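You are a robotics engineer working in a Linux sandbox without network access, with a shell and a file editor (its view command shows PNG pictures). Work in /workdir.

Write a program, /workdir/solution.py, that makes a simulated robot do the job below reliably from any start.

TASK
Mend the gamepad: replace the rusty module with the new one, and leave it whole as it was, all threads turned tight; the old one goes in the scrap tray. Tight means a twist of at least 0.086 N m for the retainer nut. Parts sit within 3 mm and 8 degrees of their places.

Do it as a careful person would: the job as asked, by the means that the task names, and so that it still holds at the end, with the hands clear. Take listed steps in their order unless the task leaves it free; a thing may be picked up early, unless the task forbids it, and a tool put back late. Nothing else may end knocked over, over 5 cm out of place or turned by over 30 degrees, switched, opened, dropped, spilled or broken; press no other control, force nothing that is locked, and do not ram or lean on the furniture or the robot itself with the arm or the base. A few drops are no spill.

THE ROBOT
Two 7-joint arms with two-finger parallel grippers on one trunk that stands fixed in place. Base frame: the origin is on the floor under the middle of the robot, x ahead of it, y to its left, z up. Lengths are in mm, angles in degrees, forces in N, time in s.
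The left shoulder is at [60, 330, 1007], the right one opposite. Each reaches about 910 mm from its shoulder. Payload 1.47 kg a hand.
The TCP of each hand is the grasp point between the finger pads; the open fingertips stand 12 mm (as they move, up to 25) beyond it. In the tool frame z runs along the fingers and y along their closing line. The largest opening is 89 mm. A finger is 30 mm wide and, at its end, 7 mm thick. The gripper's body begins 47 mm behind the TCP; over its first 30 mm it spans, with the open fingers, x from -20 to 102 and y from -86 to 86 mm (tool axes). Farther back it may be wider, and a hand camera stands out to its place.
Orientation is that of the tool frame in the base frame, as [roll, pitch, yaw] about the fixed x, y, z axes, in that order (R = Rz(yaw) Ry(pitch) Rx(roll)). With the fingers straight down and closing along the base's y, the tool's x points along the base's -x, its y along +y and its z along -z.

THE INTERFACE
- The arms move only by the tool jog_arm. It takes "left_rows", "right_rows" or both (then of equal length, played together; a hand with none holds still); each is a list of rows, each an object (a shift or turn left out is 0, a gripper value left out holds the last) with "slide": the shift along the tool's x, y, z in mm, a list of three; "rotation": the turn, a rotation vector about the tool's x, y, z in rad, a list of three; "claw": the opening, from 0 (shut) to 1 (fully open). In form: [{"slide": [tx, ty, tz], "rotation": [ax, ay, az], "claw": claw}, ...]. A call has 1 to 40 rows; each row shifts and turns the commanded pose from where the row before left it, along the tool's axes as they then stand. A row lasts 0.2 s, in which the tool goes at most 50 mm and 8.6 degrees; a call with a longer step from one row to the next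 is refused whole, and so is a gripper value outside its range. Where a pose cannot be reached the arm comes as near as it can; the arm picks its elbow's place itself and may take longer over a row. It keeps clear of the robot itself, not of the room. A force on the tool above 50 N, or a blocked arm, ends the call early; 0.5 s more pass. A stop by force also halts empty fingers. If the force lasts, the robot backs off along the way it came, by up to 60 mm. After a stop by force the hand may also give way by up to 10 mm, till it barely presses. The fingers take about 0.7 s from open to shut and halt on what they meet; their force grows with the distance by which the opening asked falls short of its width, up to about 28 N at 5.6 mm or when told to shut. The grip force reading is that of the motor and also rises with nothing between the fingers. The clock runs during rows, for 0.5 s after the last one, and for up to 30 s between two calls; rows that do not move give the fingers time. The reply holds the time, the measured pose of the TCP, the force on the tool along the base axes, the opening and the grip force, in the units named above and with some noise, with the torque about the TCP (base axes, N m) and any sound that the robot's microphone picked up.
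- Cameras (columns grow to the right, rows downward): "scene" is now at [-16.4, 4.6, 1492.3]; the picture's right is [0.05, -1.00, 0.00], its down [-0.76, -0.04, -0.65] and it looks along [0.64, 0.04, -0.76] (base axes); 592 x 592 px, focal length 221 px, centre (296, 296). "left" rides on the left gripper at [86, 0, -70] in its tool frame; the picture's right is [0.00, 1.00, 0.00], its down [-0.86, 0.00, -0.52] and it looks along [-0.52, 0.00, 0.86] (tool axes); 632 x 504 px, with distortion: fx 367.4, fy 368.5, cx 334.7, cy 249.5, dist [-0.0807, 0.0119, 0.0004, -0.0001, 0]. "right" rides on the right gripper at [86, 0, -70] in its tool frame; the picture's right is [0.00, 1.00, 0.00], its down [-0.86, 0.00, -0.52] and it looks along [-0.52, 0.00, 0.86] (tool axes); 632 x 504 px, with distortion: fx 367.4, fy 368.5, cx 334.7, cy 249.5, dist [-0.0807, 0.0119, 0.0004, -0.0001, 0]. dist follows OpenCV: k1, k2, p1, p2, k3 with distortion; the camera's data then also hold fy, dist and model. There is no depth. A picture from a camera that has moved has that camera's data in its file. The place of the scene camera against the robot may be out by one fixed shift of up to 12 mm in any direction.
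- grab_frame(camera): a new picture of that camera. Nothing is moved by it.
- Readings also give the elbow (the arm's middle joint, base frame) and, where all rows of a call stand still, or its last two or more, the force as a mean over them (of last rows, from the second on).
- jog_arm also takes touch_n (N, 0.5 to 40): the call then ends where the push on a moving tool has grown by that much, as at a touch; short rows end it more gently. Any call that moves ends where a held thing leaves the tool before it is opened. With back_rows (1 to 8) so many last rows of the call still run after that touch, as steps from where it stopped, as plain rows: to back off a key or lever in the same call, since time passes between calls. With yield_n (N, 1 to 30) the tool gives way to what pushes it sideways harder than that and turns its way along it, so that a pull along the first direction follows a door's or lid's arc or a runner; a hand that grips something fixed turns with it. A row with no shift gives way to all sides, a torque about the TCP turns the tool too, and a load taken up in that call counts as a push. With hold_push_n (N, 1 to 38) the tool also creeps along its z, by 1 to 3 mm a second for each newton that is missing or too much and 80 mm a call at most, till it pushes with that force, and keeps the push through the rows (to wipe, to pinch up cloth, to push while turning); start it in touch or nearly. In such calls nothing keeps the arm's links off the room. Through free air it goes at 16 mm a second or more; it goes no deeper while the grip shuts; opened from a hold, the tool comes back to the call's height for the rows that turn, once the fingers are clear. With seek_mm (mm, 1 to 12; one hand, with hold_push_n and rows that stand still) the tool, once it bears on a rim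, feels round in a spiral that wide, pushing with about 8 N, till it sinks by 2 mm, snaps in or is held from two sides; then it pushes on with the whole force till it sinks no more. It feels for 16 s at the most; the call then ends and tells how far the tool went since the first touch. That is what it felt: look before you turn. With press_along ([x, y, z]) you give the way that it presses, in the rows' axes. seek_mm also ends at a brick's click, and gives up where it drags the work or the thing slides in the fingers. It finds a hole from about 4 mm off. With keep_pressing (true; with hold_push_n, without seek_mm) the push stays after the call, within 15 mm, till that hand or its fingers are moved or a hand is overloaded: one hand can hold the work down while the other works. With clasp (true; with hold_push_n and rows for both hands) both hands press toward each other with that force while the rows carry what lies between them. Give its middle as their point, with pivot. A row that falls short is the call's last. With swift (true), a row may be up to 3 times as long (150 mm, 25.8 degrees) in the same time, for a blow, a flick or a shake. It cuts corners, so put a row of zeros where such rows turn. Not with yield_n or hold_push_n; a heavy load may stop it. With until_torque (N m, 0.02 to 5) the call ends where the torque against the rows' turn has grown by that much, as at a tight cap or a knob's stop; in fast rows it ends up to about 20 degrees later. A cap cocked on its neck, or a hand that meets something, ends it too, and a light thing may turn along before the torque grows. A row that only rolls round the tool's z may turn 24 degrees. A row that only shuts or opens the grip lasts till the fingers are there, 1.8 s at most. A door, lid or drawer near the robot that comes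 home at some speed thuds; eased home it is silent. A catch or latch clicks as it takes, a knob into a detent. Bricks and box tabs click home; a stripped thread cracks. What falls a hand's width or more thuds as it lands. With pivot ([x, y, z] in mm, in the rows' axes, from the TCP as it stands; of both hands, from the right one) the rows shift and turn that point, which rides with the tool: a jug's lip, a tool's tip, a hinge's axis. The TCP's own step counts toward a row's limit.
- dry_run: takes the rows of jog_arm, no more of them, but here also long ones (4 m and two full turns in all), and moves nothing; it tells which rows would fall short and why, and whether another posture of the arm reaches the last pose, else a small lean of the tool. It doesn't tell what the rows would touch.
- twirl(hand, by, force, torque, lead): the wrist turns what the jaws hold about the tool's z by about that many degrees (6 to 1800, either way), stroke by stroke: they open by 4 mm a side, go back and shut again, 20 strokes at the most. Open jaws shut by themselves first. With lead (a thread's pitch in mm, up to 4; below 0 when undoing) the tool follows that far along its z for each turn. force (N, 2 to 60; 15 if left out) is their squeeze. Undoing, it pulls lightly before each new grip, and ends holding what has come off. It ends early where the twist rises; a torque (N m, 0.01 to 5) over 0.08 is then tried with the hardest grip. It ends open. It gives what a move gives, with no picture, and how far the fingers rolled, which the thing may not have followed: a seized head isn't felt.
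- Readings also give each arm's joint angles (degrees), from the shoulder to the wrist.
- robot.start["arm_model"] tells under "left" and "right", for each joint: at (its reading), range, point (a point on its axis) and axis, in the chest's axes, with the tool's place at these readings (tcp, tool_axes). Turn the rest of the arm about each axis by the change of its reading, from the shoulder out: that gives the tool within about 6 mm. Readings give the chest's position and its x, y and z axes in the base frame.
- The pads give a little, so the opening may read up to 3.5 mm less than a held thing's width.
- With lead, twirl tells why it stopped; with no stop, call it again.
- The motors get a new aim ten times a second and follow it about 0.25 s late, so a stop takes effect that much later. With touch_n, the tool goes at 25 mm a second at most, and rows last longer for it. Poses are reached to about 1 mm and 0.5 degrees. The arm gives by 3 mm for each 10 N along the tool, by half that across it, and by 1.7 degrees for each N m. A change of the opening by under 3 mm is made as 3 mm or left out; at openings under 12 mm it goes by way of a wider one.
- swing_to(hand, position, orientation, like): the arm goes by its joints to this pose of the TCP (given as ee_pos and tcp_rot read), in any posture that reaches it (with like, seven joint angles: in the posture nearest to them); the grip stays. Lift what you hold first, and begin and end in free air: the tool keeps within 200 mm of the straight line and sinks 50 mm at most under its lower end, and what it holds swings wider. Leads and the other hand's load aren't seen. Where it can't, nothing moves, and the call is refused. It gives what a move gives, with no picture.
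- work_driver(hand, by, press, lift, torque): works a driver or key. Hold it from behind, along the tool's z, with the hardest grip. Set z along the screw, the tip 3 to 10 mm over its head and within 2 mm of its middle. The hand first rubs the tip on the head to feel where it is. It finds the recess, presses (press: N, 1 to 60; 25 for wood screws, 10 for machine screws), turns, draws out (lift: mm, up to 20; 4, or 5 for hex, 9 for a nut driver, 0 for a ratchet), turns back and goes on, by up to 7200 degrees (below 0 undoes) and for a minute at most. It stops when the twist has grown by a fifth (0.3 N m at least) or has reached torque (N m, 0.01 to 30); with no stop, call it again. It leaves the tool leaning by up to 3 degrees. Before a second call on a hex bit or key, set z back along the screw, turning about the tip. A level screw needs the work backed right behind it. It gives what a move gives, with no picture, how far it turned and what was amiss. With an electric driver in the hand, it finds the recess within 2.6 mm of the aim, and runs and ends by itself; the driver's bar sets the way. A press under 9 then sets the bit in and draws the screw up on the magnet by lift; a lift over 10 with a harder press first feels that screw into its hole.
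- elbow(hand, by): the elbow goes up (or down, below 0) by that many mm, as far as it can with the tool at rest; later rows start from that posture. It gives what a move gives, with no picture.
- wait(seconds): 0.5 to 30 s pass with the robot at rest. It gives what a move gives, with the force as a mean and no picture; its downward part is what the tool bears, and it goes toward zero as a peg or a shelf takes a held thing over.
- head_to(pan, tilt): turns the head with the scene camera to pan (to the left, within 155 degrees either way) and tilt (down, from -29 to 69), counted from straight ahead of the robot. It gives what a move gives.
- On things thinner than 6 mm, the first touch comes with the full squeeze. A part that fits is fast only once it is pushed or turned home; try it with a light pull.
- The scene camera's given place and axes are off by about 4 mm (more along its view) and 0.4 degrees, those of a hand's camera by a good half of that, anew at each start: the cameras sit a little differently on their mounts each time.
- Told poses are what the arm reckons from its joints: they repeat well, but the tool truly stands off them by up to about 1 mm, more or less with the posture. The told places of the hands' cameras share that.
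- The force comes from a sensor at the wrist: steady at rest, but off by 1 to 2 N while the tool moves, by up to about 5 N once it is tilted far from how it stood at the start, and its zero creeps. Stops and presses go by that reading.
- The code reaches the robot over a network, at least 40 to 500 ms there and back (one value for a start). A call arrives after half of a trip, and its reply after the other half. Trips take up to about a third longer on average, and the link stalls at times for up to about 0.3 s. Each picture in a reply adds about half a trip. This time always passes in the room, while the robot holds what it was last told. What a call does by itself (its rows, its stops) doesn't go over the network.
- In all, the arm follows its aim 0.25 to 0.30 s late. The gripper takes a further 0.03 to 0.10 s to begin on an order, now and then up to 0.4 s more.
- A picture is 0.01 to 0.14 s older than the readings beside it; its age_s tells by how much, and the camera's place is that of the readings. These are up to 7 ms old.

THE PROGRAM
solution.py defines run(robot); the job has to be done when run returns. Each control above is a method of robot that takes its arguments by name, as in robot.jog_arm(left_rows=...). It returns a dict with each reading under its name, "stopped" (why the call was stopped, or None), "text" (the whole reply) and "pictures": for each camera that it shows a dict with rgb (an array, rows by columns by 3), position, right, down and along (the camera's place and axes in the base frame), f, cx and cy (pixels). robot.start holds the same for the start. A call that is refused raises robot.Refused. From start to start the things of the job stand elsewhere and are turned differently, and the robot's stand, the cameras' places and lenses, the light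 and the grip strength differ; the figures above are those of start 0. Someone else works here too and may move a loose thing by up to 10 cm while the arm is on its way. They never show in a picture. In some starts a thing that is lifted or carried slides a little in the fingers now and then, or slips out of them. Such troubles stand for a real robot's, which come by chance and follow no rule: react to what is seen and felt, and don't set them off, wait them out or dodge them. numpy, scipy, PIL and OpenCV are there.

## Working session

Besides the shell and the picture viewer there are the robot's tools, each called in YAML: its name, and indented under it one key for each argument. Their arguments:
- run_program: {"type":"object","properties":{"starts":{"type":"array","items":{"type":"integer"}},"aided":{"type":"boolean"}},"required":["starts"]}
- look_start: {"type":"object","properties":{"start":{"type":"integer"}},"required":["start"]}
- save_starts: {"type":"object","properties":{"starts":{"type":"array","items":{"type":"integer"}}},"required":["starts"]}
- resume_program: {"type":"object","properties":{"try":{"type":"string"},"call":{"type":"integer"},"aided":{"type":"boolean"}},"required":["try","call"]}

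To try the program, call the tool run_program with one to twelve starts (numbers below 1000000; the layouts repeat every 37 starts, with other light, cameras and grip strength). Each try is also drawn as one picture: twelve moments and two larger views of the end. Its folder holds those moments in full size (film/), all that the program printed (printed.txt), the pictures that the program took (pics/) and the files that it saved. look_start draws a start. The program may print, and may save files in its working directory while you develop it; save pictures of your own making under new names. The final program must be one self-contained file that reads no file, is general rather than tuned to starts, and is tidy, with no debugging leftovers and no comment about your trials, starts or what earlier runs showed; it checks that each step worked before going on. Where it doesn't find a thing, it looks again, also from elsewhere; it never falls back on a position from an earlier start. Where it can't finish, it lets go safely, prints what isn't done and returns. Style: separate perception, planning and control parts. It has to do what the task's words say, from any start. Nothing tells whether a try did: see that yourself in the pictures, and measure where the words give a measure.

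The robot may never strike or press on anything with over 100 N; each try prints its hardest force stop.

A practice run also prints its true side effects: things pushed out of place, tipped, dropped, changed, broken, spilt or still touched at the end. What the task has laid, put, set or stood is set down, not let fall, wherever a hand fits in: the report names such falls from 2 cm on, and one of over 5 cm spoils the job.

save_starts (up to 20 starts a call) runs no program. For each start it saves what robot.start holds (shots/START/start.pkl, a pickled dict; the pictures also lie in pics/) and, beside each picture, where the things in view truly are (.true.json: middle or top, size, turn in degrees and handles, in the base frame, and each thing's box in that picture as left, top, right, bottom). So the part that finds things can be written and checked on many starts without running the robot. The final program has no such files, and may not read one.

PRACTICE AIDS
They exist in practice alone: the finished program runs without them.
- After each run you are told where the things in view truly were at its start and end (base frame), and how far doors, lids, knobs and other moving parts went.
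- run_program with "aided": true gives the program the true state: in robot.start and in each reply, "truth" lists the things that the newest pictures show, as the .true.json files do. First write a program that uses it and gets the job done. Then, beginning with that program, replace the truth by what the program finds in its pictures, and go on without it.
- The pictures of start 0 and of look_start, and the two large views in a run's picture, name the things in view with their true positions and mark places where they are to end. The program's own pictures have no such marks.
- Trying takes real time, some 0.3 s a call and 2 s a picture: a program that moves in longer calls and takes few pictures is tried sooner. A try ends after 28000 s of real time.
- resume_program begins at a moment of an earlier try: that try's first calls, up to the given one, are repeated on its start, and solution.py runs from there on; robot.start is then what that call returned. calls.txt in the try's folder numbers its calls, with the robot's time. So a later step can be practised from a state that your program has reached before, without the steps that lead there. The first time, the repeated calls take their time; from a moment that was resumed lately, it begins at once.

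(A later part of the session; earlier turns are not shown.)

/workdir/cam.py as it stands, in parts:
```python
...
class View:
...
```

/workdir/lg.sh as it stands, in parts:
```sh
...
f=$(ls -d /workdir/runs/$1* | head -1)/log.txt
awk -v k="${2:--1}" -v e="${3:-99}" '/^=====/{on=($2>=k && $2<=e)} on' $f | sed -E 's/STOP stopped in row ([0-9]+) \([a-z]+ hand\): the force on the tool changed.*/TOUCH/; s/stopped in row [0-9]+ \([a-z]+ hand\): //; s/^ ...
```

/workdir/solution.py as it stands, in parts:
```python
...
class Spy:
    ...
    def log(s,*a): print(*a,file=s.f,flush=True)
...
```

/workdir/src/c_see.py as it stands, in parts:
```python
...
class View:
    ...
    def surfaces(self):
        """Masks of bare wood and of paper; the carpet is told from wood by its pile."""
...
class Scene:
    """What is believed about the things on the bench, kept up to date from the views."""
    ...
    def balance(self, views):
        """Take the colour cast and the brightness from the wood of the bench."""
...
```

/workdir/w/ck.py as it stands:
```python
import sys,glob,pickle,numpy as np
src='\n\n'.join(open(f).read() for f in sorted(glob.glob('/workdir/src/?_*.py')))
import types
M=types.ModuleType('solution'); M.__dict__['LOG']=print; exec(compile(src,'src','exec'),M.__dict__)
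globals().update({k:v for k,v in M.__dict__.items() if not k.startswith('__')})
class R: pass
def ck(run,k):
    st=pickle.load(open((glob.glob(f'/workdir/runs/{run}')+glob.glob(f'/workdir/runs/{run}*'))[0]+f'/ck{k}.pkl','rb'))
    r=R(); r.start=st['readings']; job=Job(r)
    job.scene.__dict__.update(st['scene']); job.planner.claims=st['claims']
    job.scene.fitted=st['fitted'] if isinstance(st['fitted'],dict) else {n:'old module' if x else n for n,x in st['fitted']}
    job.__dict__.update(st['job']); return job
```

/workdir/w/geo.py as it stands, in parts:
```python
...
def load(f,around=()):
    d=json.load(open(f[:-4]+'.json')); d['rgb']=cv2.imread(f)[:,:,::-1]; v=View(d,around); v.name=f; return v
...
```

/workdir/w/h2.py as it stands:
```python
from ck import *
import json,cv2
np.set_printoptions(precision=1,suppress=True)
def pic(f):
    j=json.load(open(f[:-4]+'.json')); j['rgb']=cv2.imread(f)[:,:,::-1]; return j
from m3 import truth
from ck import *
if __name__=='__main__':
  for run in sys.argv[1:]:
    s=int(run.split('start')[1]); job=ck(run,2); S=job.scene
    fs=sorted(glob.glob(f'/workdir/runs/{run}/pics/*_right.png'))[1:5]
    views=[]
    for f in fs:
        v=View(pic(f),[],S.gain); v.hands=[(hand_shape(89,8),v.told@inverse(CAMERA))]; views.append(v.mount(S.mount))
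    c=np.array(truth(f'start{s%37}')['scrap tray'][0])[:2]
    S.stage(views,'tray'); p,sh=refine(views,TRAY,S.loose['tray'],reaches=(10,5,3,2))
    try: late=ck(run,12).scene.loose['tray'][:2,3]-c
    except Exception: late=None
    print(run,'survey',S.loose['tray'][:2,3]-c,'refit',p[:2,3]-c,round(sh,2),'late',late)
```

run_program:
  starts: [46,47,49,50,51,52,54,55,56,20]
  aided: true

```text
start 46: the program ran to its end; ended at 1358 s after 585 calls; force stops 1, the hardest at 50 N; side effects: none; picture: runs/057_start46/film.png
truly, at the start (base frame, mm): gamepad body middle [607.0, -133.0, 766.0], turned -103.0 degrees; module middle [605.0, 30.0, 750.0], turned 26.0 degrees; top shell middle [607.0, -133.0, 770.0], turned -103.0 degrees; direction cross middle [646.0, -86.0, 791.0], turned -103.0 degrees; thumb cap middle [622.0, -106.0, 795.0], turned -103.0 degrees; thumb cap middle [609.0, -164.0, 795.0], turned -103.0 degrees; scrap tray top [491.0, 61.0, 744.0], turned -64.0 degrees; leaflet middle [692.0, 162.0, 873.0], turned -45.0 degrees; scrap tray middle [491.0, 61.0, 751.0], turned -64.0 degrees
truly, at the end (base frame, mm): gamepad body middle [611.0, -137.0, 766.0], turned -100.0 degrees; module middle [625.0, -109.0, 774.0], turned 79.0 degrees; top shell middle [611.0, -137.0, 770.0], turned -100.0 degrees; direction cross middle [648.0, -87.0, 791.0], turned -100.0 degrees; thumb cap middle [625.0, -109.0, 795.0], turned 24.0 degrees; thumb cap middle [615.0, -168.0, 795.0], turned -98.0 degrees; rusty module middle [489.0, 60.0, 764.0], turned 117.0 degrees; scrap tray top [491.0, 61.0, 744.0], turned -64.0 degrees; leaflet middle [692.0, 162.0, 873.0], turned -45.0 degrees
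Mishap: the load slipped out of the fingers.
Mishap: the load slipped out of the fingers.
done to step 20

start 47: the program ran to its end; ended at 1376 s after 645 calls; force stops 0; side effects: none; picture: runs/057_start47/film.png
truly, at the start (base frame, mm): gamepad body middle [630.0, -106.0, 766.0], turned -5.0 degrees; module middle [560.0, 99.0, 750.0], turned 72.0 degrees; top shell middle [630.0, -106.0, 770.0], turned -5.0 degrees; direction cross middle [578.0, -73.0, 791.0], turned -5.0 degrees; thumb cap middle [601.0, -94.0, 795.0], turned -5.0 degrees; thumb cap middle [661.0, -100.0, 795.0], turned -5.0 degrees; scrap tray top [445.0, 91.0, 744.0], turned -51.0 degrees; scrap tray middle [445.0, 91.0, 751.0], turned -51.0 degrees; leaflet middle [692.0, 162.0, 873.0], turned -45.0 degrees
truly, at the end (base frame, mm): gamepad body middle [632.0, -106.0, 766.0], turned -6.0 degrees; module middle [603.0, -94.0, 774.0], turned -6.0 degrees; top shell middle [632.0, -106.0, 770.0], turned -6.0 degrees; direction cross middle [580.0, -72.0, 791.0], turned -6.0 degrees; thumb cap middle [603.0, -94.0, 795.0], turned -32.0 degrees; thumb cap middle [662.0, -100.0, 795.0], turned -8.0 degrees; rusty module middle [445.0, 91.0, 764.0], turned 38.0 degrees; scrap tray top [445.0, 91.0, 744.0], turned -51.0 degrees; leaflet middle [692.0, 162.0, 873.0], turned -45.0 degrees
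Mishap: the load slipped out of the fingers.
Mishap: the hand met something on its way to the new module.
Mishap: the load slipped out of the fingers.
done to step 20

start 49: the program ran to its end; ended at 1380 s after 613 calls; force stops 0; side effects: none; picture: runs/057_start49/film.png
truly, at the start (base frame, mm): gamepad body middle [654.0, -77.0, 766.0], turned -76.0 degrees; module middle [818.0, -212.0, 750.0], turned 157.0 degrees; top shell middle [654.0, -77.0, 770.0], turned -76.0 degrees; direction cross middle [668.0, -17.0, 791.0], turned -76.0 degrees; thumb cap middle [655.0, -46.0, 795.0], turned -76.0 degrees; thumb cap middle [670.0, -104.0, 795.0], turned -76.0 degrees; scrap tray top [478.0, 108.0, 744.0], turned -70.0 degrees; leaflet middle [727.0, 197.0, 873.0], turned -45.0 degrees; scrap tray middle [478.0, 108.0, 751.0], turned -70.0 degrees
truly, at the end (base frame, mm): gamepad body middle [655.0, -78.0, 766.0], turned -76.0 degrees; module middle [656.0, -46.0, 774.0], turned -167.0 degrees; top shell middle [655.0, -78.0, 770.0], turned -77.0 degrees; direction cross middle [669.0, -18.0, 791.0], turned 102.0 degrees; thumb cap middle [656.0, -46.0, 795.0], turned -75.0 degrees; thumb cap middle [671.0, -105.0, 795.0], turned 159.0 degrees; rusty module middle [479.0, 108.0, 764.0], turned 20.0 degrees; scrap tray top [478.0, 108.0, 744.0], turned -70.0 degrees; leaflet middle [727.0, 197.0, 873.0], turned -45.0 degrees
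Mishap: the load slipped out of the fingers.
Mishap: the load slipped out of the fingers.
Mishap: the load slipped out of the fingers.
done to step 20

start 50: the program ran to its end; ended at 1079 s after 600 calls; force stops 0; side effects: none; picture: runs/057_start50/film.png
truly, at the start (base frame, mm): gamepad body middle [684.0, -199.0, 766.0], turned -64.0 degrees; module middle [793.0, -87.0, 750.0], turned -32.0 degrees; top shell middle [684.0, -199.0, 770.0], turned -64.0 degrees; direction cross middle [685.0, -138.0, 791.0], turned -64.0 degrees; thumb cap middle [679.0, -168.0, 795.0], turned -64.0 degrees; thumb cap middle [705.0, -223.0, 795.0], turned -64.0 degrees; scrap tray top [558.0, 63.0, 744.0], turned 37.0 degrees; scrap tray middle [558.0, 63.0, 751.0], turned 37.0 degrees; leaflet middle [727.0, 197.0, 873.0], turned -45.0 degrees
truly, at the end (base frame, mm): gamepad body middle [685.0, -199.0, 766.0], turned -64.0 degrees; module middle [680.0, -168.0, 774.0], turned -154.0 degrees; top shell middle [685.0, -199.0, 770.0], turned -64.0 degrees; thumb cap middle [680.0, -168.0, 795.0], turned -59.0 degrees; thumb cap middle [706.0, -222.0, 795.0], turned -82.0 degrees; rusty module middle [558.0, 63.0, 764.0], turned 127.0 degrees; scrap tray top [558.0, 64.0, 744.0], turned 37.0 degrees; leaflet middle [727.0, 197.0, 873.0], turned -45.0 degrees
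Mishap: the load slipped out of the fingers.
Mishap: the load slipped out of the fingers.
done to step 20

start 51: the program ran to its end; ended at 1097 s after 569 calls; force stops 0; side effects: none; picture: runs/057_start51/film.png
truly, at the start (base frame, mm): gamepad body middle [653.0, -159.0, 766.0], turned -43.0 degrees; module middle [444.0, -82.0, 750.0], turned -29.0 degrees; top shell middle [653.0, -159.0, 770.0], turned -43.0 degrees; direction cross middle [632.0, -101.0, 791.0], turned -43.0 degrees; thumb cap middle [637.0, -132.0, 795.0], turned -43.0 degrees; thumb cap middle [681.0, -173.0, 795.0], turned -43.0 degrees; scrap tray top [488.0, 71.0, 744.0], turned 56.0 degrees; scrap tray middle [488.0, 71.0, 751.0], turned 56.0 degrees; leaflet middle [692.0, 162.0, 873.0], turned -45.0 degrees
truly, at the end (base frame, mm): gamepad body middle [654.0, -160.0, 766.0], turned -43.0 degrees; module middle [638.0, -133.0, 774.0], turned 137.0 degrees; top shell middle [654.0, -160.0, 770.0], turned -43.0 degrees; direction cross middle [633.0, -102.0, 791.0], turned -44.0 degrees; rusty module middle [488.0, 72.0, 764.0], turned 146.0 degrees; scrap tray top [488.0, 71.0, 744.0], turned 56.0 degrees; leaflet middle [692.0, 162.0, 873.0], turned -45.0 degrees
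Mishap: the load slipped out of the fingers.
Mishap: the load slipped out of the fingers.
Mishap: the pad did not come to rest on the bench.
done to step 20

start 52: the program ran to its end; ended at 1072 s after 589 calls; force stops 0; side effects: none; picture: runs/057_start52/film.png
truly, at the start (base frame, mm): gamepad body middle [513.0, 38.0, 766.0], turned -35.0 degrees; module middle [729.0, -188.0, 750.0], turned -130.0 degrees; top shell middle [513.0, 38.0, 770.0], turned -35.0 degrees; direction cross middle [484.0, 93.0, 791.0], turned -35.0 degrees; thumb cap middle [494.0, 63.0, 795.0], turned -35.0 degrees; thumb cap middle [543.0, 29.0, 795.0], turned -35.0 degrees; scrap tray top [612.0, -126.0, 744.0], turned -32.0 degrees; leaflet middle [692.0, 162.0, 873.0], turned -45.0 degrees; scrap tray middle [612.0, -126.0, 751.0], turned -32.0 degrees
truly, at the end (base frame, mm): gamepad body middle [513.0, 39.0, 766.0], turned -35.0 degrees; module middle [494.0, 63.0, 774.0], turned 146.0 degrees; top shell middle [513.0, 39.0, 770.0], turned -35.0 degrees; direction cross middle [484.0, 93.0, 791.0], turned -36.0 degrees; thumb cap middle [494.0, 63.0, 795.0], turned -10.0 degrees; thumb cap middle [543.0, 29.0, 795.0], turned -49.0 degrees; rusty module middle [613.0, -126.0, 764.0], turned -121.0 degrees; scrap tray top [614.0, -126.0, 744.0], turned -31.0 degrees; leaflet middle [692.0, 162.0, 873.0], turned -45.0 degrees
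Mishap: the load slipped out of the fingers.
Mishap: the load slipped out of the fingers.
done to step 20

start 54: the program ran to its end; ended at 1813 s after 872 calls; force stops 0; side effects: gp thumb2 on the floor; picture: runs/057_start54/film.png
truly, at the start (base frame, mm): gamepad body middle [625.0, 5.0, 766.0], turned -16.0 degrees; module middle [744.0, -139.0, 750.0], turned 174.0 degrees; top shell middle [625.0, 5.0, 770.0], turned -16.0 degrees; direction cross middle [580.0, 48.0, 791.0], turned -16.0 degrees; thumb cap middle [599.0, 22.0, 795.0], turned -16.0 degrees; thumb cap middle [657.0, 6.0, 795.0], turned -16.0 degrees; scrap tray top [523.0, 172.0, 744.0], turned -37.0 degrees; scrap tray middle [523.0, 172.0, 751.0], turned -37.0 degrees; leaflet middle [727.0, 197.0, 873.0], turned -45.0 degrees
truly, at the end (base frame, mm): gamepad body middle [541.0, -7.0, 766.0], turned -89.0 degrees; retainer bar middle [551.0, -6.0, 770.0], turned -89.0 degrees; module middle [550.0, 23.0, 774.0], turned 0.0 degrees; module middle [551.0, -37.0, 774.0], turned -89.0 degrees; top shell middle [541.0, -7.0, 770.0], turned -89.0 degrees; direction cross middle [569.0, 49.0, 791.0], turned -90.0 degrees; thumb cap middle [556.0, -132.0, 748.0], turned -50.0 degrees; thumb cap middle [314.0, -158.0, 8.0], turned -92.0 degrees; rusty module middle [523.0, 172.0, 764.0], turned 52.0 degrees; scrap tray top [524.0, 173.0, 744.0], turned -37.0 degrees; scrap tray middle [524.0, 173.0, 751.0], turned -37.0 degrees; leaflet middle [727.0, 197.0, 873.0], turned -45.0 degrees
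Mishap: the load slipped out of the fingers.
Mishap: the load slipped out of the fingers.
Mishap: the right cap is nowhere in sight.
Mishap: the right cap cannot be got at.
Mishap: the right cap is nowhere in sight.
Mishap: the right cap is nowhere in sight.
Mishap: the right cap cannot be got at.
FAILED step 17 fit the right cap Trouble('it went wrong again and again')

start 55: the program ran to its end; ended at 1198 s after 663 calls; force stops 0; side effects: none; picture: runs/057_start55/film.png
truly, at the start (base frame, mm): gamepad body middle [618.0, -82.0, 766.0], turned -46.0 degrees; module middle [812.0, -82.0, 750.0], turned -16.0 degrees; top shell middle [618.0, -82.0, 770.0], turned -46.0 degrees; direction cross middle [600.0, -23.0, 791.0], turned -46.0 degrees; thumb cap middle [604.0, -55.0, 795.0], turned -46.0 degrees; thumb cap middle [645.0, -98.0, 795.0], turned -46.0 degrees; scrap tray top [514.0, 145.0, 744.0], turned -58.0 degrees; scrap tray middle [514.0, 145.0, 751.0], turned -58.0 degrees; leaflet middle [727.0, 197.0, 873.0], turned -45.0 degrees
truly, at the end (base frame, mm): gamepad body middle [618.0, -83.0, 766.0], turned -46.0 degrees; module middle [604.0, -55.0, 774.0], turned -137.0 degrees; top shell middle [618.0, -83.0, 770.0], turned -46.0 degrees; direction cross middle [600.0, -24.0, 791.0], turned -46.0 degrees; thumb cap middle [604.0, -55.0, 795.0], turned -70.0 degrees; thumb cap middle [645.0, -98.0, 795.0], turned 22.0 degrees; rusty module middle [513.0, 145.0, 764.0], turned 33.0 degrees; scrap tray top [514.0, 146.0, 744.0], turned -58.0 degrees; leaflet middle [727.0, 197.0, 873.0], turned -45.0 degrees
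Mishap: the fingers missed the new module.
Mishap: the load slipped out of the fingers.
Mishap: the load slipped out of the fingers.
done to step 20

start 56: the program ran to its end; ended at 110 s after 97 calls; force stops 0; side effects: none; picture: runs/057_start56/film.png
truly, at the start (base frame, mm): gamepad body middle [578.0, 20.0, 766.0], turned -41.0 degrees; module middle [670.0, 76.0, 750.0], turned -43.0 degrees; top shell middle [578.0, 20.0, 770.0], turned -41.0 degrees; direction cross middle [555.0, 77.0, 791.0], turned -41.0 degrees; thumb cap middle [562.0, 46.0, 795.0], turned -41.0 degrees; thumb cap middle [607.0, 7.0, 795.0], turned -41.0 degrees; scrap tray top [588.0, 174.0, 744.0], turned -42.0 degrees; scrap tray middle [588.0, 174.0, 751.0], turned -42.0 degrees
truly, at the end (base frame, mm): gamepad body middle [578.0, 20.0, 766.0], turned -41.0 degrees; module middle [670.0, 76.0, 750.0], turned -43.0 degrees; top shell middle [578.0, 20.0, 770.0], turned -41.0 degrees; direction cross middle [555.0, 77.0, 791.0], turned -41.0 degrees; thumb cap middle [562.0, 46.0, 795.0], turned -41.0 degrees; thumb cap middle [607.0, 7.0, 795.0], turned -41.0 degrees; scrap tray top [588.0, 174.0, 744.0], turned -42.0 degrees; leaflet middle [763.0, 233.0, 873.0], turned -45.0 degrees
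Mishap: no bench is in sight.
Mishap: no bench is in sight.
Mishap: no bench is in sight.
Mishap: no bench is in sight.
Mishap: no bench is in sight.
Mishap: no bench is in sight.
FAILED step 0 find the things Trouble('it went wrong again and again')

start 20: the program ran to its end; ended at 1365 s after 663 calls; force stops 0; side effects: none; picture: runs/057_start20/film.png
truly, at the start (base frame, mm): gamepad body middle [700.0, -124.0, 766.0], turned 4.0 degrees; module middle [716.0, 49.0, 750.0], turned -110.0 degrees; top shell middle [700.0, -124.0, 770.0], turned 4.0 degrees; direction cross middle [643.0, -100.0, 791.0], turned 4.0 degrees; thumb cap middle [669.0, -117.0, 795.0], turned 4.0 degrees; thumb cap middle [729.0, -113.0, 795.0], turned 4.0 degrees; scrap tray top [489.0, 88.0, 744.0], turned 69.0 degrees; scrap tray middle [489.0, 88.0, 751.0], turned 69.0 degrees; leaflet middle [763.0, 233.0, 873.0], turned -45.0 degrees
truly, at the end (base frame, mm): gamepad body middle [700.0, -125.0, 766.0], turned 4.0 degrees; module middle [669.0, -118.0, 774.0], turned -176.0 degrees; top shell middle [700.0, -125.0, 770.0], turned 4.0 degrees; direction cross middle [643.0, -100.0, 791.0], turned 3.0 degrees; thumb cap middle [669.0, -118.0, 795.0], turned 35.0 degrees; thumb cap middle [729.0, -114.0, 795.0], turned -7.0 degrees; rusty module middle [489.0, 89.0, 764.0], turned 159.0 degrees; scrap tray top [489.0, 89.0, 744.0], turned 69.0 degrees; leaflet middle [763.0, 233.0, 873.0], turned -45.0 degrees
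Mishap: the load slipped out of the fingers.
Mishap: the right hand did not get to its goal: out of reach.
Mishap: the load slipped out of the fingers.
Mishap: the load slipped out of the fingers.
done to step 20
```

```bash
cd /workdir; ls runs/057_start56/pics | head -8; grep -n -B12 -A6 -e 'above 50' -e 'force on the tool went' -e 'STOP.*force on the tool [^c]' runs/057_start46/log.txt | sed -E 's/ t [0-9.]+ / /; s/, / /g' | cut -c1-210 | head -50; grep -e DROPS -e INJECT -e MISHAP runs/057_start{46,47,51,54,55,20}/log.txt | cut -c6-150
```

```text
000_left.json
000_left.png
000_right.json
000_right.png
000_scene.json
000_scene.png
009_right.json
009_right.png
778-      spot left cap [ 669. -190.  748.] 0 0 -0.73
779-      spot left cap [ 645. -161.  794.] 0 0 1.76
780-    FOUND left cap [ 645.4 -160.5  794. ] tilt 0 err [ 0.4 -0.5 -1. ] true tilt 0
781-    GRIP left cap lean 0 w 22 rest 0 cost -12
782-543 visit>travel>go>order R [647.9 -157.1 864.9] F [1.3 0.1 -0.1] Mz 0.0 w 32.0  q [30 35 -18 87 12 60 134] el 1219
783-544 persist>recover>retrieve>look PIC
784-    see left cap [ 645.4 -160.3  785.8] -3.1 share 0.99 [0.1 0.2 0. ]
785-545 retrieve>take>lower>order R [647.7 -157.7 816.1] F [1.3 0.2 -0.1] Mz 0.0 w 32.0  
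786-546 retrieve>take>grip>order R [647.6 -157.7 816.0] F [1.2 0.2 -0.1] Mz 0.0 w 17.6  
787-      TRUE load left cap off(tool) [-0.3  0.7 -1. ] tilt 0 yaw -139.0 at [645.0 -159.0 845.0]
788-547 recover>retrieve>lift_off>order R [647.3 -156.9 866.0] F [1.3 0.1 -0.2] Mz 0.01 w 17.6  
789-548 set_down>travel>go>order R [540.7 -104.9 800.1] F [1.3 0.1 -0.2] Mz 0.0 w 17.6  q [38 25 -13 114 8 42 125] el 1250
790:549 park>set_down>lower>order R [542.8 -104.8 767.8] F [0.4 0.1 2.0] Mz 0.01 w 17.6 STOP stopped in row 8 (right hand): the force on the tool passed its limit  stops so far: 1 the hardest at 50 N 
791-      TRUE new place thumb cap [614.0 -168.0 795.0] -98.0 tilt 0
792-550 set_down>let_load_go>grip>order R [542.9 -104.9 767.7] F [1.2 0.0 -0.2] Mz 0.01 w 31.7  stops so far: 1 the hardest at 50 N 
793-551 park>set_down>go>order R [542.5 -105.2 817.6] F [1.3 0.2 -0.2] Mz 0.0 w 31.7  stops so far: 1 the hardest at 50 N 
794-552 visit>travel>go>order R [541.8 -108.9 878.3] F [1.2 0.0 0.0] Mz 0.01 w 88.8  stops so far: 1 the hardest at 50 N q [4 18 23 111 -8 53 -104] el 1271
795-553 find><genexpr>>look_from>look PIC
796-554 visit>travel>go>order R [541.9 -107.3 968.0] F [1.4 -0.1 0.0] Mz 0.0 w 88.8  stops so far: 1 the hardest at 50 N q [9 12 17 102 -4 66 -52] el 1283
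057_start46/log.txt:DROPS {(11, 'old module'), (18, 'left cap')}
057_start46/log.txt:   INJECT (11, 'old module') 3 of 5
057_start46/log.txt:MISHAP the load slipped out of the fingers
057_start46/log.txt:   INJECT (18, 'left cap') 6 of 8
057_start46/log.txt:MISHAP the load slipped out of the fingers
057_start47/log.txt:DROPS {(12, 'new module'), (14, 'nut')}
057_start47/log.txt:   INJECT (12, 'new module') 12 of 14
057_start47/log.txt:MISHAP the load slipped out of the fingers
057_start47/log.txt:MISHAP the hand met something on its way to the new module
057_start47/log.txt:   INJECT (14, 'nut') 1 of 3
057_start47/log.txt:MISHAP the load slipped out of the fingers
057_start51/log.txt:DROPS {(19, 'pad'), (14, 'nut')}
057_start51/log.txt:   INJECT (14, 'nut') 7 of 8
057_start51/log.txt:MISHAP the load slipped out of the fingers
057_start51/log.txt:   INJECT (19, 'pad') 5 of 7
057_start51/log.txt:MISHAP the load slipped out of the fingers
057_start51/log.txt:MISHAP the pad did not come to rest on the bench
057_start54/log.txt:DROPS {(19, 'pad'), (17, 'right cap')}
057_start54/log.txt:MISHAP the load slipped out of the fingers
057_start54/log.txt:   INJECT (17, 'right cap') 5 of 7
057_start54/log.txt:MISHAP the load slipped out of the fingers
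057_start54/log.txt:MISHAP the right cap is nowhere in sight
057_start54/log.txt:MISHAP the right cap cannot be got at
057_start54/log.txt:MISHAP the right cap is nowhere in sight
057_start54/log.txt:MISHAP the right cap is nowhere in sight
057_start54/log.txt:MISHAP the right cap cannot be got at
057_start55/log.txt:DROPS {(17, 'right cap'), (15, 'shell')}
057_start55/log.txt:MISHAP the fingers missed the new module
057_start55/log.txt:   INJECT (15, 'shell') 1 of 3
057_start55/log.txt:MISHAP the load slipped out of the fingers
057_start55/log.txt:   INJECT (17, 'right cap') 3 of 5
057_start55/log.txt:MISHAP the load slipped out of the fingers
057_start20/log.txt:DROPS {(19, 'pad'), (11, 'old module')}
057_start20/log.txt:   INJECT (11, 'old module') 3 of 5
057_start20/log.txt:MISHAP the load slipped out of the fingers
057_start20/log.txt:MISHAP the right hand did not get to its goal: out of reach
057_start20/log.txt:MISHAP the load slipped out of the fingers
057_start20/log.txt:   INJECT (19, 'pad') 13 of 14
057_start20/log.txt:MISHAP the load slipped out of the fingers
```

```bash
cd /workdir/w && cat > s1.py <<'EOF'
from h2 import *
run=sys.argv[1]; fs=sorted(glob.glob(f'/workdir/runs/{run}/pics/*_right.png'))[1:5]
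ims=[]
for f in fs:
    v=View(pic(f)); w,p=v.surfaces(); im=v.rgb.astype(np.uint8)[:,:,::-1].copy(); m=np.dstack([p*255,w*255,0*w]).astype(np.uint8); ims.append(np.vstack([im,m])); print(f,w.mean())
cv2.imwrite('o.png',cv2.resize(np.hstack(ims),None,fx=.6,fy=.6,interpolation=cv2.INTER_AREA))
EOF
python3 s1.py 057_start56
```

```text
/workdir/runs/057_start56/pics/009_right.png 0.0
/workdir/runs/057_start56/pics/011_right.png 0.0
/workdir/runs/057_start56/pics/015_right.png 0.0
/workdir/runs/057_start56/pics/017_right.png 0.0
```

View /workdir/w/o.png

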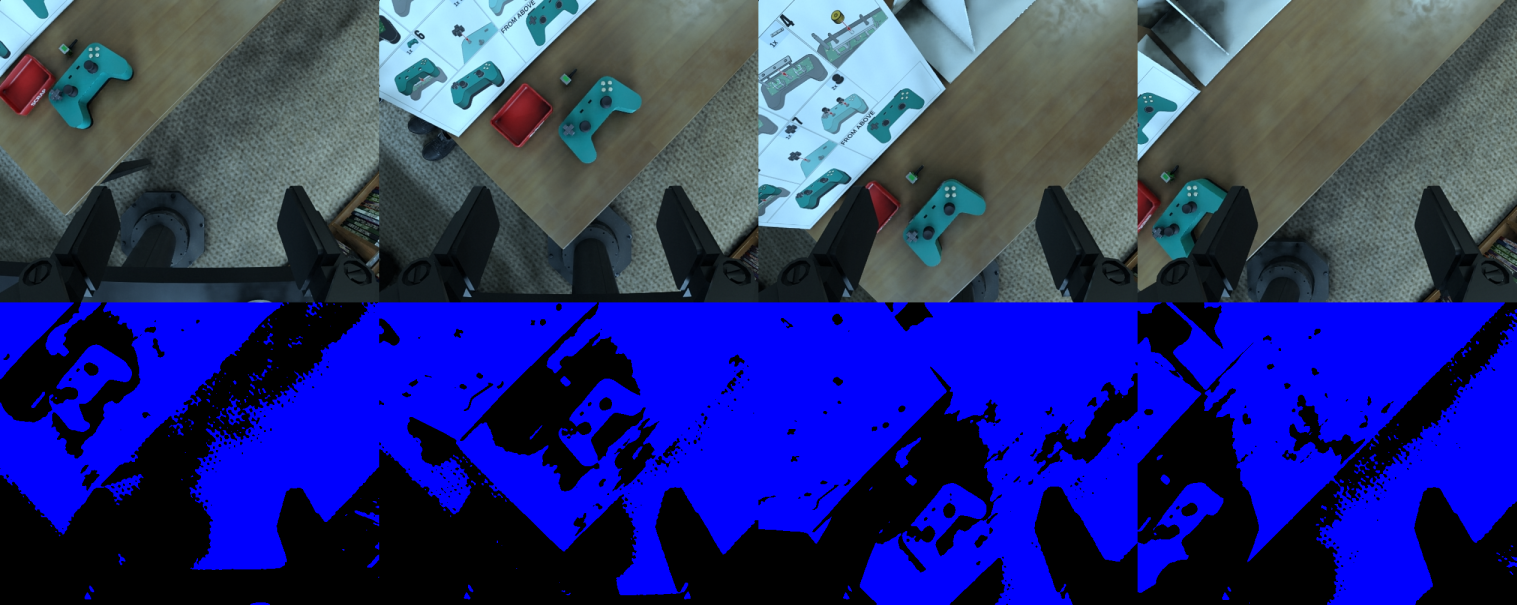

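save_starts:
  starts: [1000,1001,1002,1003,1004,1005,1006,1007,1008,1009,1010,1011,1012,1013,1014,1015,1016,1017,1018,1019]

```text
shots/1000: start.pkl, pics/000_scene.true.json, pics/000_right.true.json, pics/000_left.true.json
shots/1001: start.pkl, pics/000_scene.true.json, pics/000_right.true.json, pics/000_left.true.json
shots/1002: start.pkl, pics/000_scene.true.json, pics/000_right.true.json, pics/000_left.true.json
shots/1003: start.pkl, pics/000_scene.true.json, pics/000_right.true.json, pics/000_left.true.json
shots/1004: start.pkl, pics/000_scene.true.json, pics/000_right.true.json, pics/000_left.true.json
shots/1005: start.pkl, pics/000_scene.true.json, pics/000_right.true.json, pics/000_left.true.json
shots/1006: start.pkl, pics/000_scene.true.json, pics/000_right.true.json, pics/000_left.true.json
shots/1007: start.pkl, pics/000_scene.true.json, pics/000_right.true.json, pics/000_left.true.json
shots/1008: start.pkl, pics/000_scene.true.json, pics/000_right.true.json, pics/000_left.true.json
shots/1009: start.pkl, pics/000_scene.true.json, pics/000_right.true.json, pics/000_left.true.json
shots/1010: start.pkl, pics/000_scene.true.json, pics/000_right.true.json, pics/000_left.true.json
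shots/1011: start.pkl, pics/000_scene.true.json, pics/000_right.true.json, pics/000_left.true.json
shots/1012: start.pkl, pics/000_scene.true.json, pics/000_right.true.json, pics/000_left.true.json
shots/1013: start.pkl, pics/000_scene.true.json, pics/000_right.true.json, pics/000_left.true.json
shots/1014: start.pkl, pics/000_scene.true.json, pics/000_right.true.json, pics/000_left.true.json
shots/1015: start.pkl, pics/000_scene.true.json, pics/000_right.true.json, pics/000_left.true.json
shots/1016: start.pkl, pics/000_scene.true.json, pics/000_right.true.json, pics/000_left.true.json
shots/1017: start.pkl, pics/000_scene.true.json, pics/000_right.true.json, pics/000_left.true.json
shots/1018: start.pkl, pics/000_scene.true.json, pics/000_right.true.json, pics/000_left.true.json
shots/1019: start.pkl, pics/000_scene.true.json, pics/000_right.true.json, pics/000_left.true.json
```

save_starts:
  starts: [1020,1021,1022,1023,1024,1025,1026,1027,1028,1029,1030,1031,1032,1033,1034,1035,1036,1037,1038,1039]

```text
shots/1020: start.pkl, pics/000_scene.true.json, pics/000_right.true.json, pics/000_left.true.json
shots/1021: start.pkl, pics/000_scene.true.json, pics/000_right.true.json, pics/000_left.true.json
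shots/1022: start.pkl, pics/000_scene.true.json, pics/000_right.true.json, pics/000_left.true.json
shots/1023: start.pkl, pics/000_scene.true.json, pics/000_right.true.json, pics/000_left.true.json
shots/1024: start.pkl, pics/000_scene.true.json, pics/000_right.true.json, pics/000_left.true.json
shots/1025: start.pkl, pics/000_scene.true.json, pics/000_right.true.json, pics/000_left.true.json
shots/1026: start.pkl, pics/000_scene.true.json, pics/000_right.true.json, pics/000_left.true.json
shots/1027: start.pkl, pics/000_scene.true.json, pics/000_right.true.json, pics/000_left.true.json
shots/1028: start.pkl, pics/000_scene.true.json, pics/000_right.true.json, pics/000_left.true.json
shots/1029: start.pkl, pics/000_scene.true.json, pics/000_right.true.json, pics/000_left.true.json
shots/1030: start.pkl, pics/000_scene.true.json, pics/000_right.true.json, pics/000_left.true.json
shots/1031: start.pkl, pics/000_scene.true.json, pics/000_right.true.json, pics/000_left.true.json
shots/1032: start.pkl, pics/000_scene.true.json, pics/000_right.true.json, pics/000_left.true.json
shots/1033: start.pkl, pics/000_scene.true.json, pics/000_right.true.json, pics/000_left.true.json
shots/1034: start.pkl, pics/000_scene.true.json, pics/000_right.true.json, pics/000_left.true.json
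shots/1035: start.pkl, pics/000_scene.true.json, pics/000_right.true.json, pics/000_left.true.json
shots/1036: start.pkl, pics/000_scene.true.json, pics/000_right.true.json, pics/000_left.true.json
shots/1037: start.pkl, pics/000_scene.true.json, pics/000_right.true.json, pics/000_left.true.json
shots/1038: start.pkl, pics/000_scene.true.json, pics/000_right.true.json, pics/000_left.true.json
shots/1039: start.pkl, pics/000_scene.true.json, pics/000_right.true.json, pics/000_left.true.json
```

save_starts:
  starts: [1040,1041,1042,1043,1044,1045,1046,1047,1048,1049,1050,1051,1052,1053,1054,1055,1056,1057,1058,1059]

```text
shots/1040: start.pkl, pics/000_scene.true.json, pics/000_right.true.json, pics/000_left.true.json
shots/1041: start.pkl, pics/000_scene.true.json, pics/000_right.true.json, pics/000_left.true.json
shots/1042: start.pkl, pics/000_scene.true.json, pics/000_right.true.json, pics/000_left.true.json
shots/1043: start.pkl, pics/000_scene.true.json, pics/000_right.true.json, pics/000_left.true.json
shots/1044: start.pkl, pics/000_scene.true.json, pics/000_right.true.json, pics/000_left.true.json
shots/1045: start.pkl, pics/000_scene.true.json, pics/000_right.true.json, pics/000_left.true.json
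shots/1046: start.pkl, pics/000_scene.true.json, pics/000_right.true.json, pics/000_left.true.json
shots/1047: start.pkl, pics/000_scene.true.json, pics/000_right.true.json, pics/000_left.true.json
shots/1048: start.pkl, pics/000_scene.true.json, pics/000_right.true.json, pics/000_left.true.json
shots/1049: start.pkl, pics/000_scene.true.json, pics/000_right.true.json, pics/000_left.true.json
shots/1050: start.pkl, pics/000_scene.true.json, pics/000_right.true.json, pics/000_left.true.json
shots/1051: start.pkl, pics/000_scene.true.json, pics/000_right.true.json, pics/000_left.true.json
shots/1052: start.pkl, pics/000_scene.true.json, pics/000_right.true.json, pics/000_left.true.json
shots/1053: start.pkl, pics/000_scene.true.json, pics/000_right.true.json, pics/000_left.true.json
shots/1054: start.pkl, pics/000_scene.true.json, pics/000_right.true.json, pics/000_left.true.json
shots/1055: start.pkl, pics/000_scene.true.json, pics/000_right.true.json, pics/000_left.true.json
shots/1056: start.pkl, pics/000_scene.true.json, pics/000_right.true.json, pics/000_left.true.json
shots/1057: start.pkl, pics/000_scene.true.json, pics/000_right.true.json, pics/000_left.true.json
shots/1058: start.pkl, pics/000_scene.true.json, pics/000_right.true.json, pics/000_left.true.json
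shots/1059: start.pkl, pics/000_scene.true.json, pics/000_right.true.json, pics/000_left.true.json
```

save_starts:
  starts: [1060,1061,1062,1063,1064,1065,1066,1067,1068,1069,1070,1071,1072,1073,1074,1075,1076,1077,1078,1079]

```text
shots/1060: start.pkl, pics/000_scene.true.json, pics/000_right.true.json, pics/000_left.true.json
shots/1061: start.pkl, pics/000_scene.true.json, pics/000_right.true.json, pics/000_left.true.json
shots/1062: start.pkl, pics/000_scene.true.json, pics/000_right.true.json, pics/000_left.true.json
shots/1063: start.pkl, pics/000_scene.true.json, pics/000_right.true.json, pics/000_left.true.json
shots/1064: start.pkl, pics/000_scene.true.json, pics/000_right.true.json, pics/000_left.true.json
shots/1065: start.pkl, pics/000_scene.true.json, pics/000_right.true.json, pics/000_left.true.json
shots/1066: start.pkl, pics/000_scene.true.json, pics/000_right.true.json, pics/000_left.true.json
shots/1067: start.pkl, pics/000_scene.true.json, pics/000_right.true.json, pics/000_left.true.json
shots/1068: start.pkl, pics/000_scene.true.json, pics/000_right.true.json, pics/000_left.true.json
shots/1069: start.pkl, pics/000_scene.true.json, pics/000_right.true.json, pics/000_left.true.json
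shots/1070: start.pkl, pics/000_scene.true.json, pics/000_right.true.json, pics/000_left.true.json
shots/1071: start.pkl, pics/000_scene.true.json, pics/000_right.true.json, pics/000_left.true.json
shots/1072: start.pkl, pics/000_scene.true.json, pics/000_right.true.json, pics/000_left.true.json
shots/1073: start.pkl, pics/000_scene.true.json, pics/000_right.true.json, pics/000_left.true.json
shots/1074: start.pkl, pics/000_scene.true.json, pics/000_right.true.json, pics/000_left.true.json
shots/1075: start.pkl, pics/000_scene.true.json, pics/000_right.true.json, pics/000_left.true.json
shots/1076: start.pkl, pics/000_scene.true.json, pics/000_right.true.json, pics/000_left.true.json
shots/1077: start.pkl, pics/000_scene.true.json, pics/000_right.true.json, pics/000_left.true.json
shots/1078: start.pkl, pics/000_scene.true.json, pics/000_right.true.json, pics/000_left.true.json
shots/1079: start.pkl, pics/000_scene.true.json, pics/000_right.true.json, pics/000_left.true.json
```

```bash
cd /workdir/w && cat > s2.py <<'EOF'
from h2 import *
np.set_printoptions(precision=2,suppress=True,linewidth=200)
rows=[];ims=[]
for d in sorted(glob.glob('/workdir/shots/10??')):
    im=cv2.imread(d+'/pics/000_right.png'); g=im.astype(float); m=np.log(g.reshape(-1,3)+5).mean(0)[::-1]
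    gr=g.mean(2); n=np.abs(gr-cv2.GaussianBlur(gr,(0,0),1.0)); 
    rows.append((int(d[-4:]),np.exp(m[1]),m[0]-m[2],m[0]-2*m[1]+m[2],np.percentile(cv2.blur(n,(15,15)),10))); ims.append(cv2.resize(im,(158,126),interpolation=cv2.INTER_AREA))
R=np.array(rows)
for k,n in ((1,'bright'),(2,'r-b'),(3,'r-2g+b'),(4,'grain')):
    o=np.argsort(R[:,k]); print(n,np.percentile(R[:,k],[0,5,25,50,75,95,100]),R[o[:3],0],R[o[-3:],0])
cv2.imwrite('o.png',np.vstack([np.hstack(ims[i:i+10]) for i in range(0,80,10)]))
for d in sorted(glob.glob('/workdir/runs/05[0-27]_*')):
    try: st=pickle.load(open(d+'/ck1.pkl','rb')); print(d[-8:],st['scene']['gain'],end='; ')
    except Exception: pass
EOF
python3 s2.py
```

```text
bright [ 76.26  80.48  85.84  92.63  98.37 107.08 121.33] [1024. 1005. 1070.] [1022. 1009. 1044.]
r-b [0.16 0.29 0.36 0.4  0.44 0.49 0.52] [1039. 1020. 1038.] [1004. 1072. 1032.]
r-2g+b [-0.11 -0.09 -0.06 -0.05 -0.03  0.    0.03] [1050. 1058. 1073.] [1051. 1004. 1031.]
grain [0.36 0.39 0.49 0.71 0.96 1.28 1.34] [1072. 1055. 1009.] [1062. 1002. 1044.]
_start16 [0.86 0.93 0.94]; _start21 [0.95 0.96 0.93]; _start24 [1.01 1.   1.  ]; _start26 [0.95 0.97 0.98]; _start27 [1.02 0.97 0.96]; 0_start7 [1.01 0.95 0.85]; 1_start1 [0.92 0.91 0.94]; _start16 [0.88 0.95 0.97]; _start22 [0.92 0.88 0.86]; _start26 [0.95 0.97 0.98]; _start31 [1.   0.99 0.94]; _start34 [1.15 1.15 1.12]; _start35 [0.9  0.85 0.79]; 1_start4 [1.1  1.03 0.91]; 2_start0 [1.06 1.03 1.  ]; 2_start1 [0.9  0.88 0.9 ]; 2_start2 [1.15 1.15 1.1 ]; _start26 [0.97 0.98 1.  ]; 2_start3 [0.97 1.   1.  ]; _start31 [1.   0.99 0.94]; _start35 [0.89 0.85 0.78]; 2_start5 [0.98 0.97 0.96]; 2_start6 [1.11 1.09 1.05]; 2_start8 [0.86 0.91 0.96]; _start20 [0.99 0.98 1.03]; _start46 [1.08 1.08 0.96]; _start47 [0.95 0.93 0.86]; _start49 [0.92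 1.02 1.08]; _start50 [0.92 0.91 0.86]; _start51 [1.   0.97 0.94]; _start52 [0.93 0.92 0.88]; _start54 [0.97 0.97 0.93]; _start55 [1.24 1.2  1.14]; 
```

View /workdir/w/o.png

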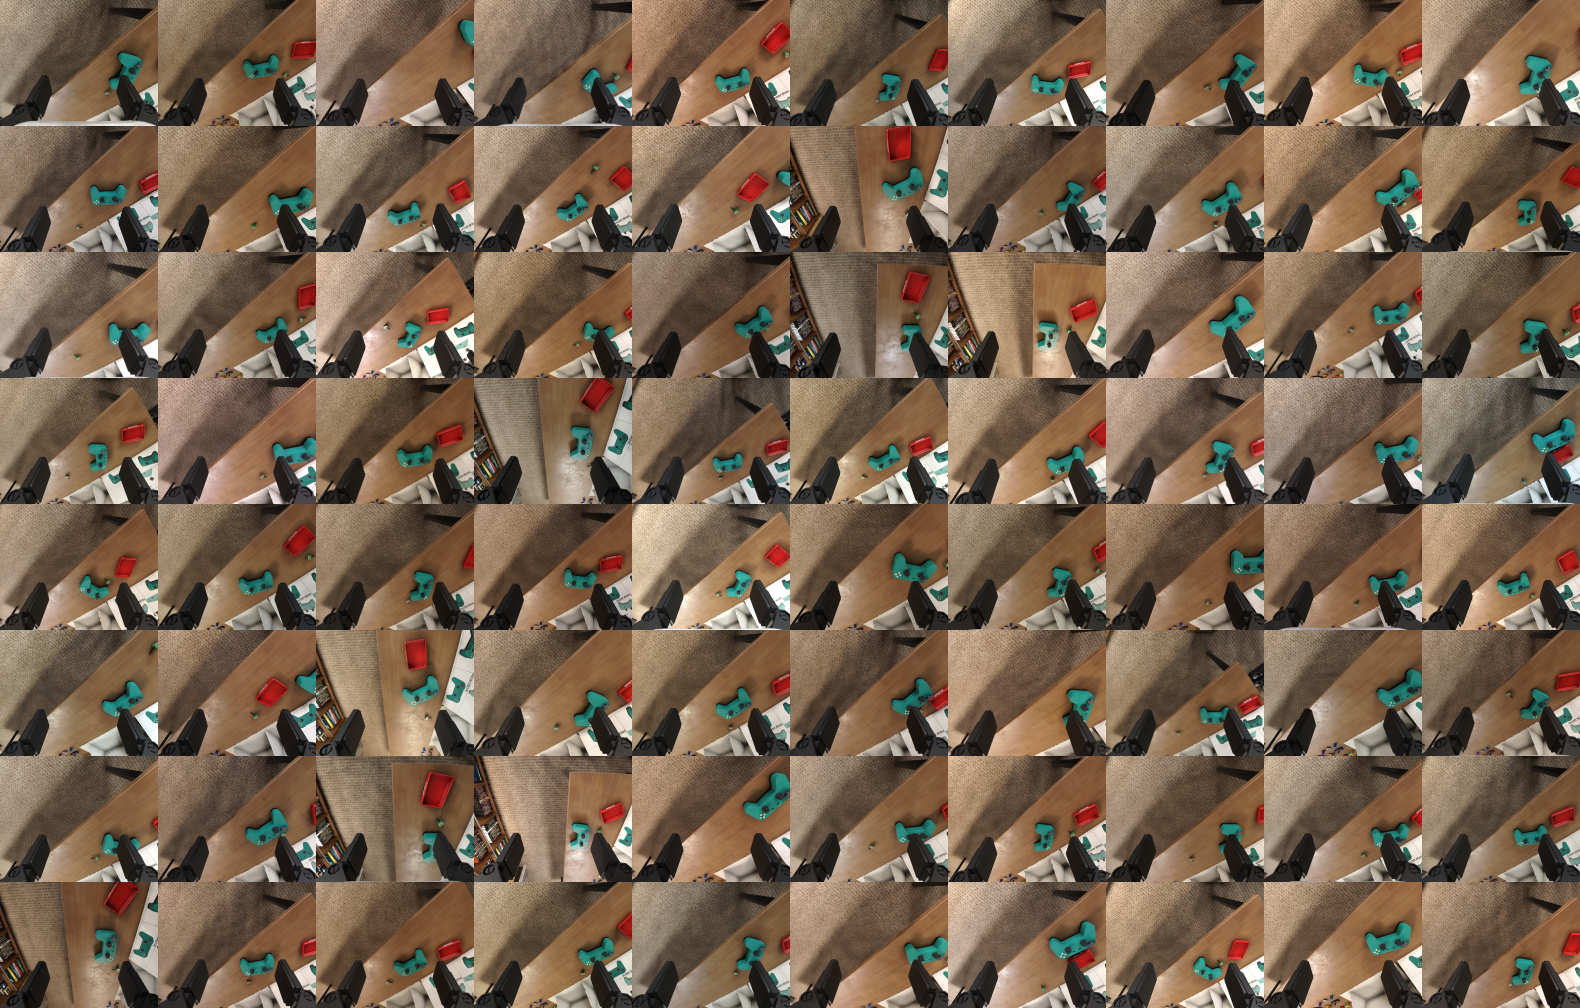

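```bash
cd /workdir/w && cat > s3.py <<'EOF'
from h2 import *
np.set_printoptions(precision=2,suppress=True,linewidth=200)
for d in sorted(glob.glob('/workdir/runs/057_*')):
    fs=sorted(glob.glob(d+'/pics/*_right.png'))[1:5]; vs=[View(pic(f)) for f in fs]
    raw=np.median(np.vstack([v.rgb.reshape(-1,3) for v in vs]),0)
    S=Scene(); S.balance(vs)
    print(d[-8:],raw,S.gain,np.median(np.vstack([v.rgb.reshape(-1,3) for v in vs]),0),round(np.mean([v.surfaces()[0].mean() for v in vs]),2))
EOF
python3 s3.py
```

```text
_start20 [135. 100.  64.] [0.99 0.98 1.03] [133.1   98.04  66.06] 0.29
_start46 [128.  97.  73.] [1.08 1.08 0.96] [137.85 104.3   69.73] 0.31
_start47 [143. 110.  80.] [0.95 0.93 0.86] [136.19 102.8   69.19] 0.31
_start49 [147.  98.  62.] [0.92 1.02 1.08] [135.39 100.    67.25] 0.3
_start50 [148. 111.  78.] [0.92 0.91 0.86] [135.42 100.91  67.46] 0.3
_start51 [134. 105.  74.] [1.   0.97 0.94] [134.   101.94  69.65] 0.31
_start52 [146. 111.  79.] [0.93 0.92 0.88] [136.27 101.83  69.26] 0.32
_start54 [137. 103.  73.] [0.97 0.97 0.93] [133.19 100.    67.71] 0.31
_start55 [108.  84.  60.] [1.24 1.2  1.14] [133.81 101.2   68.57] 0.29
_start56 [87. 93. 81.] [1. 1. 1.] [87. 93. 81.] 0.0
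```

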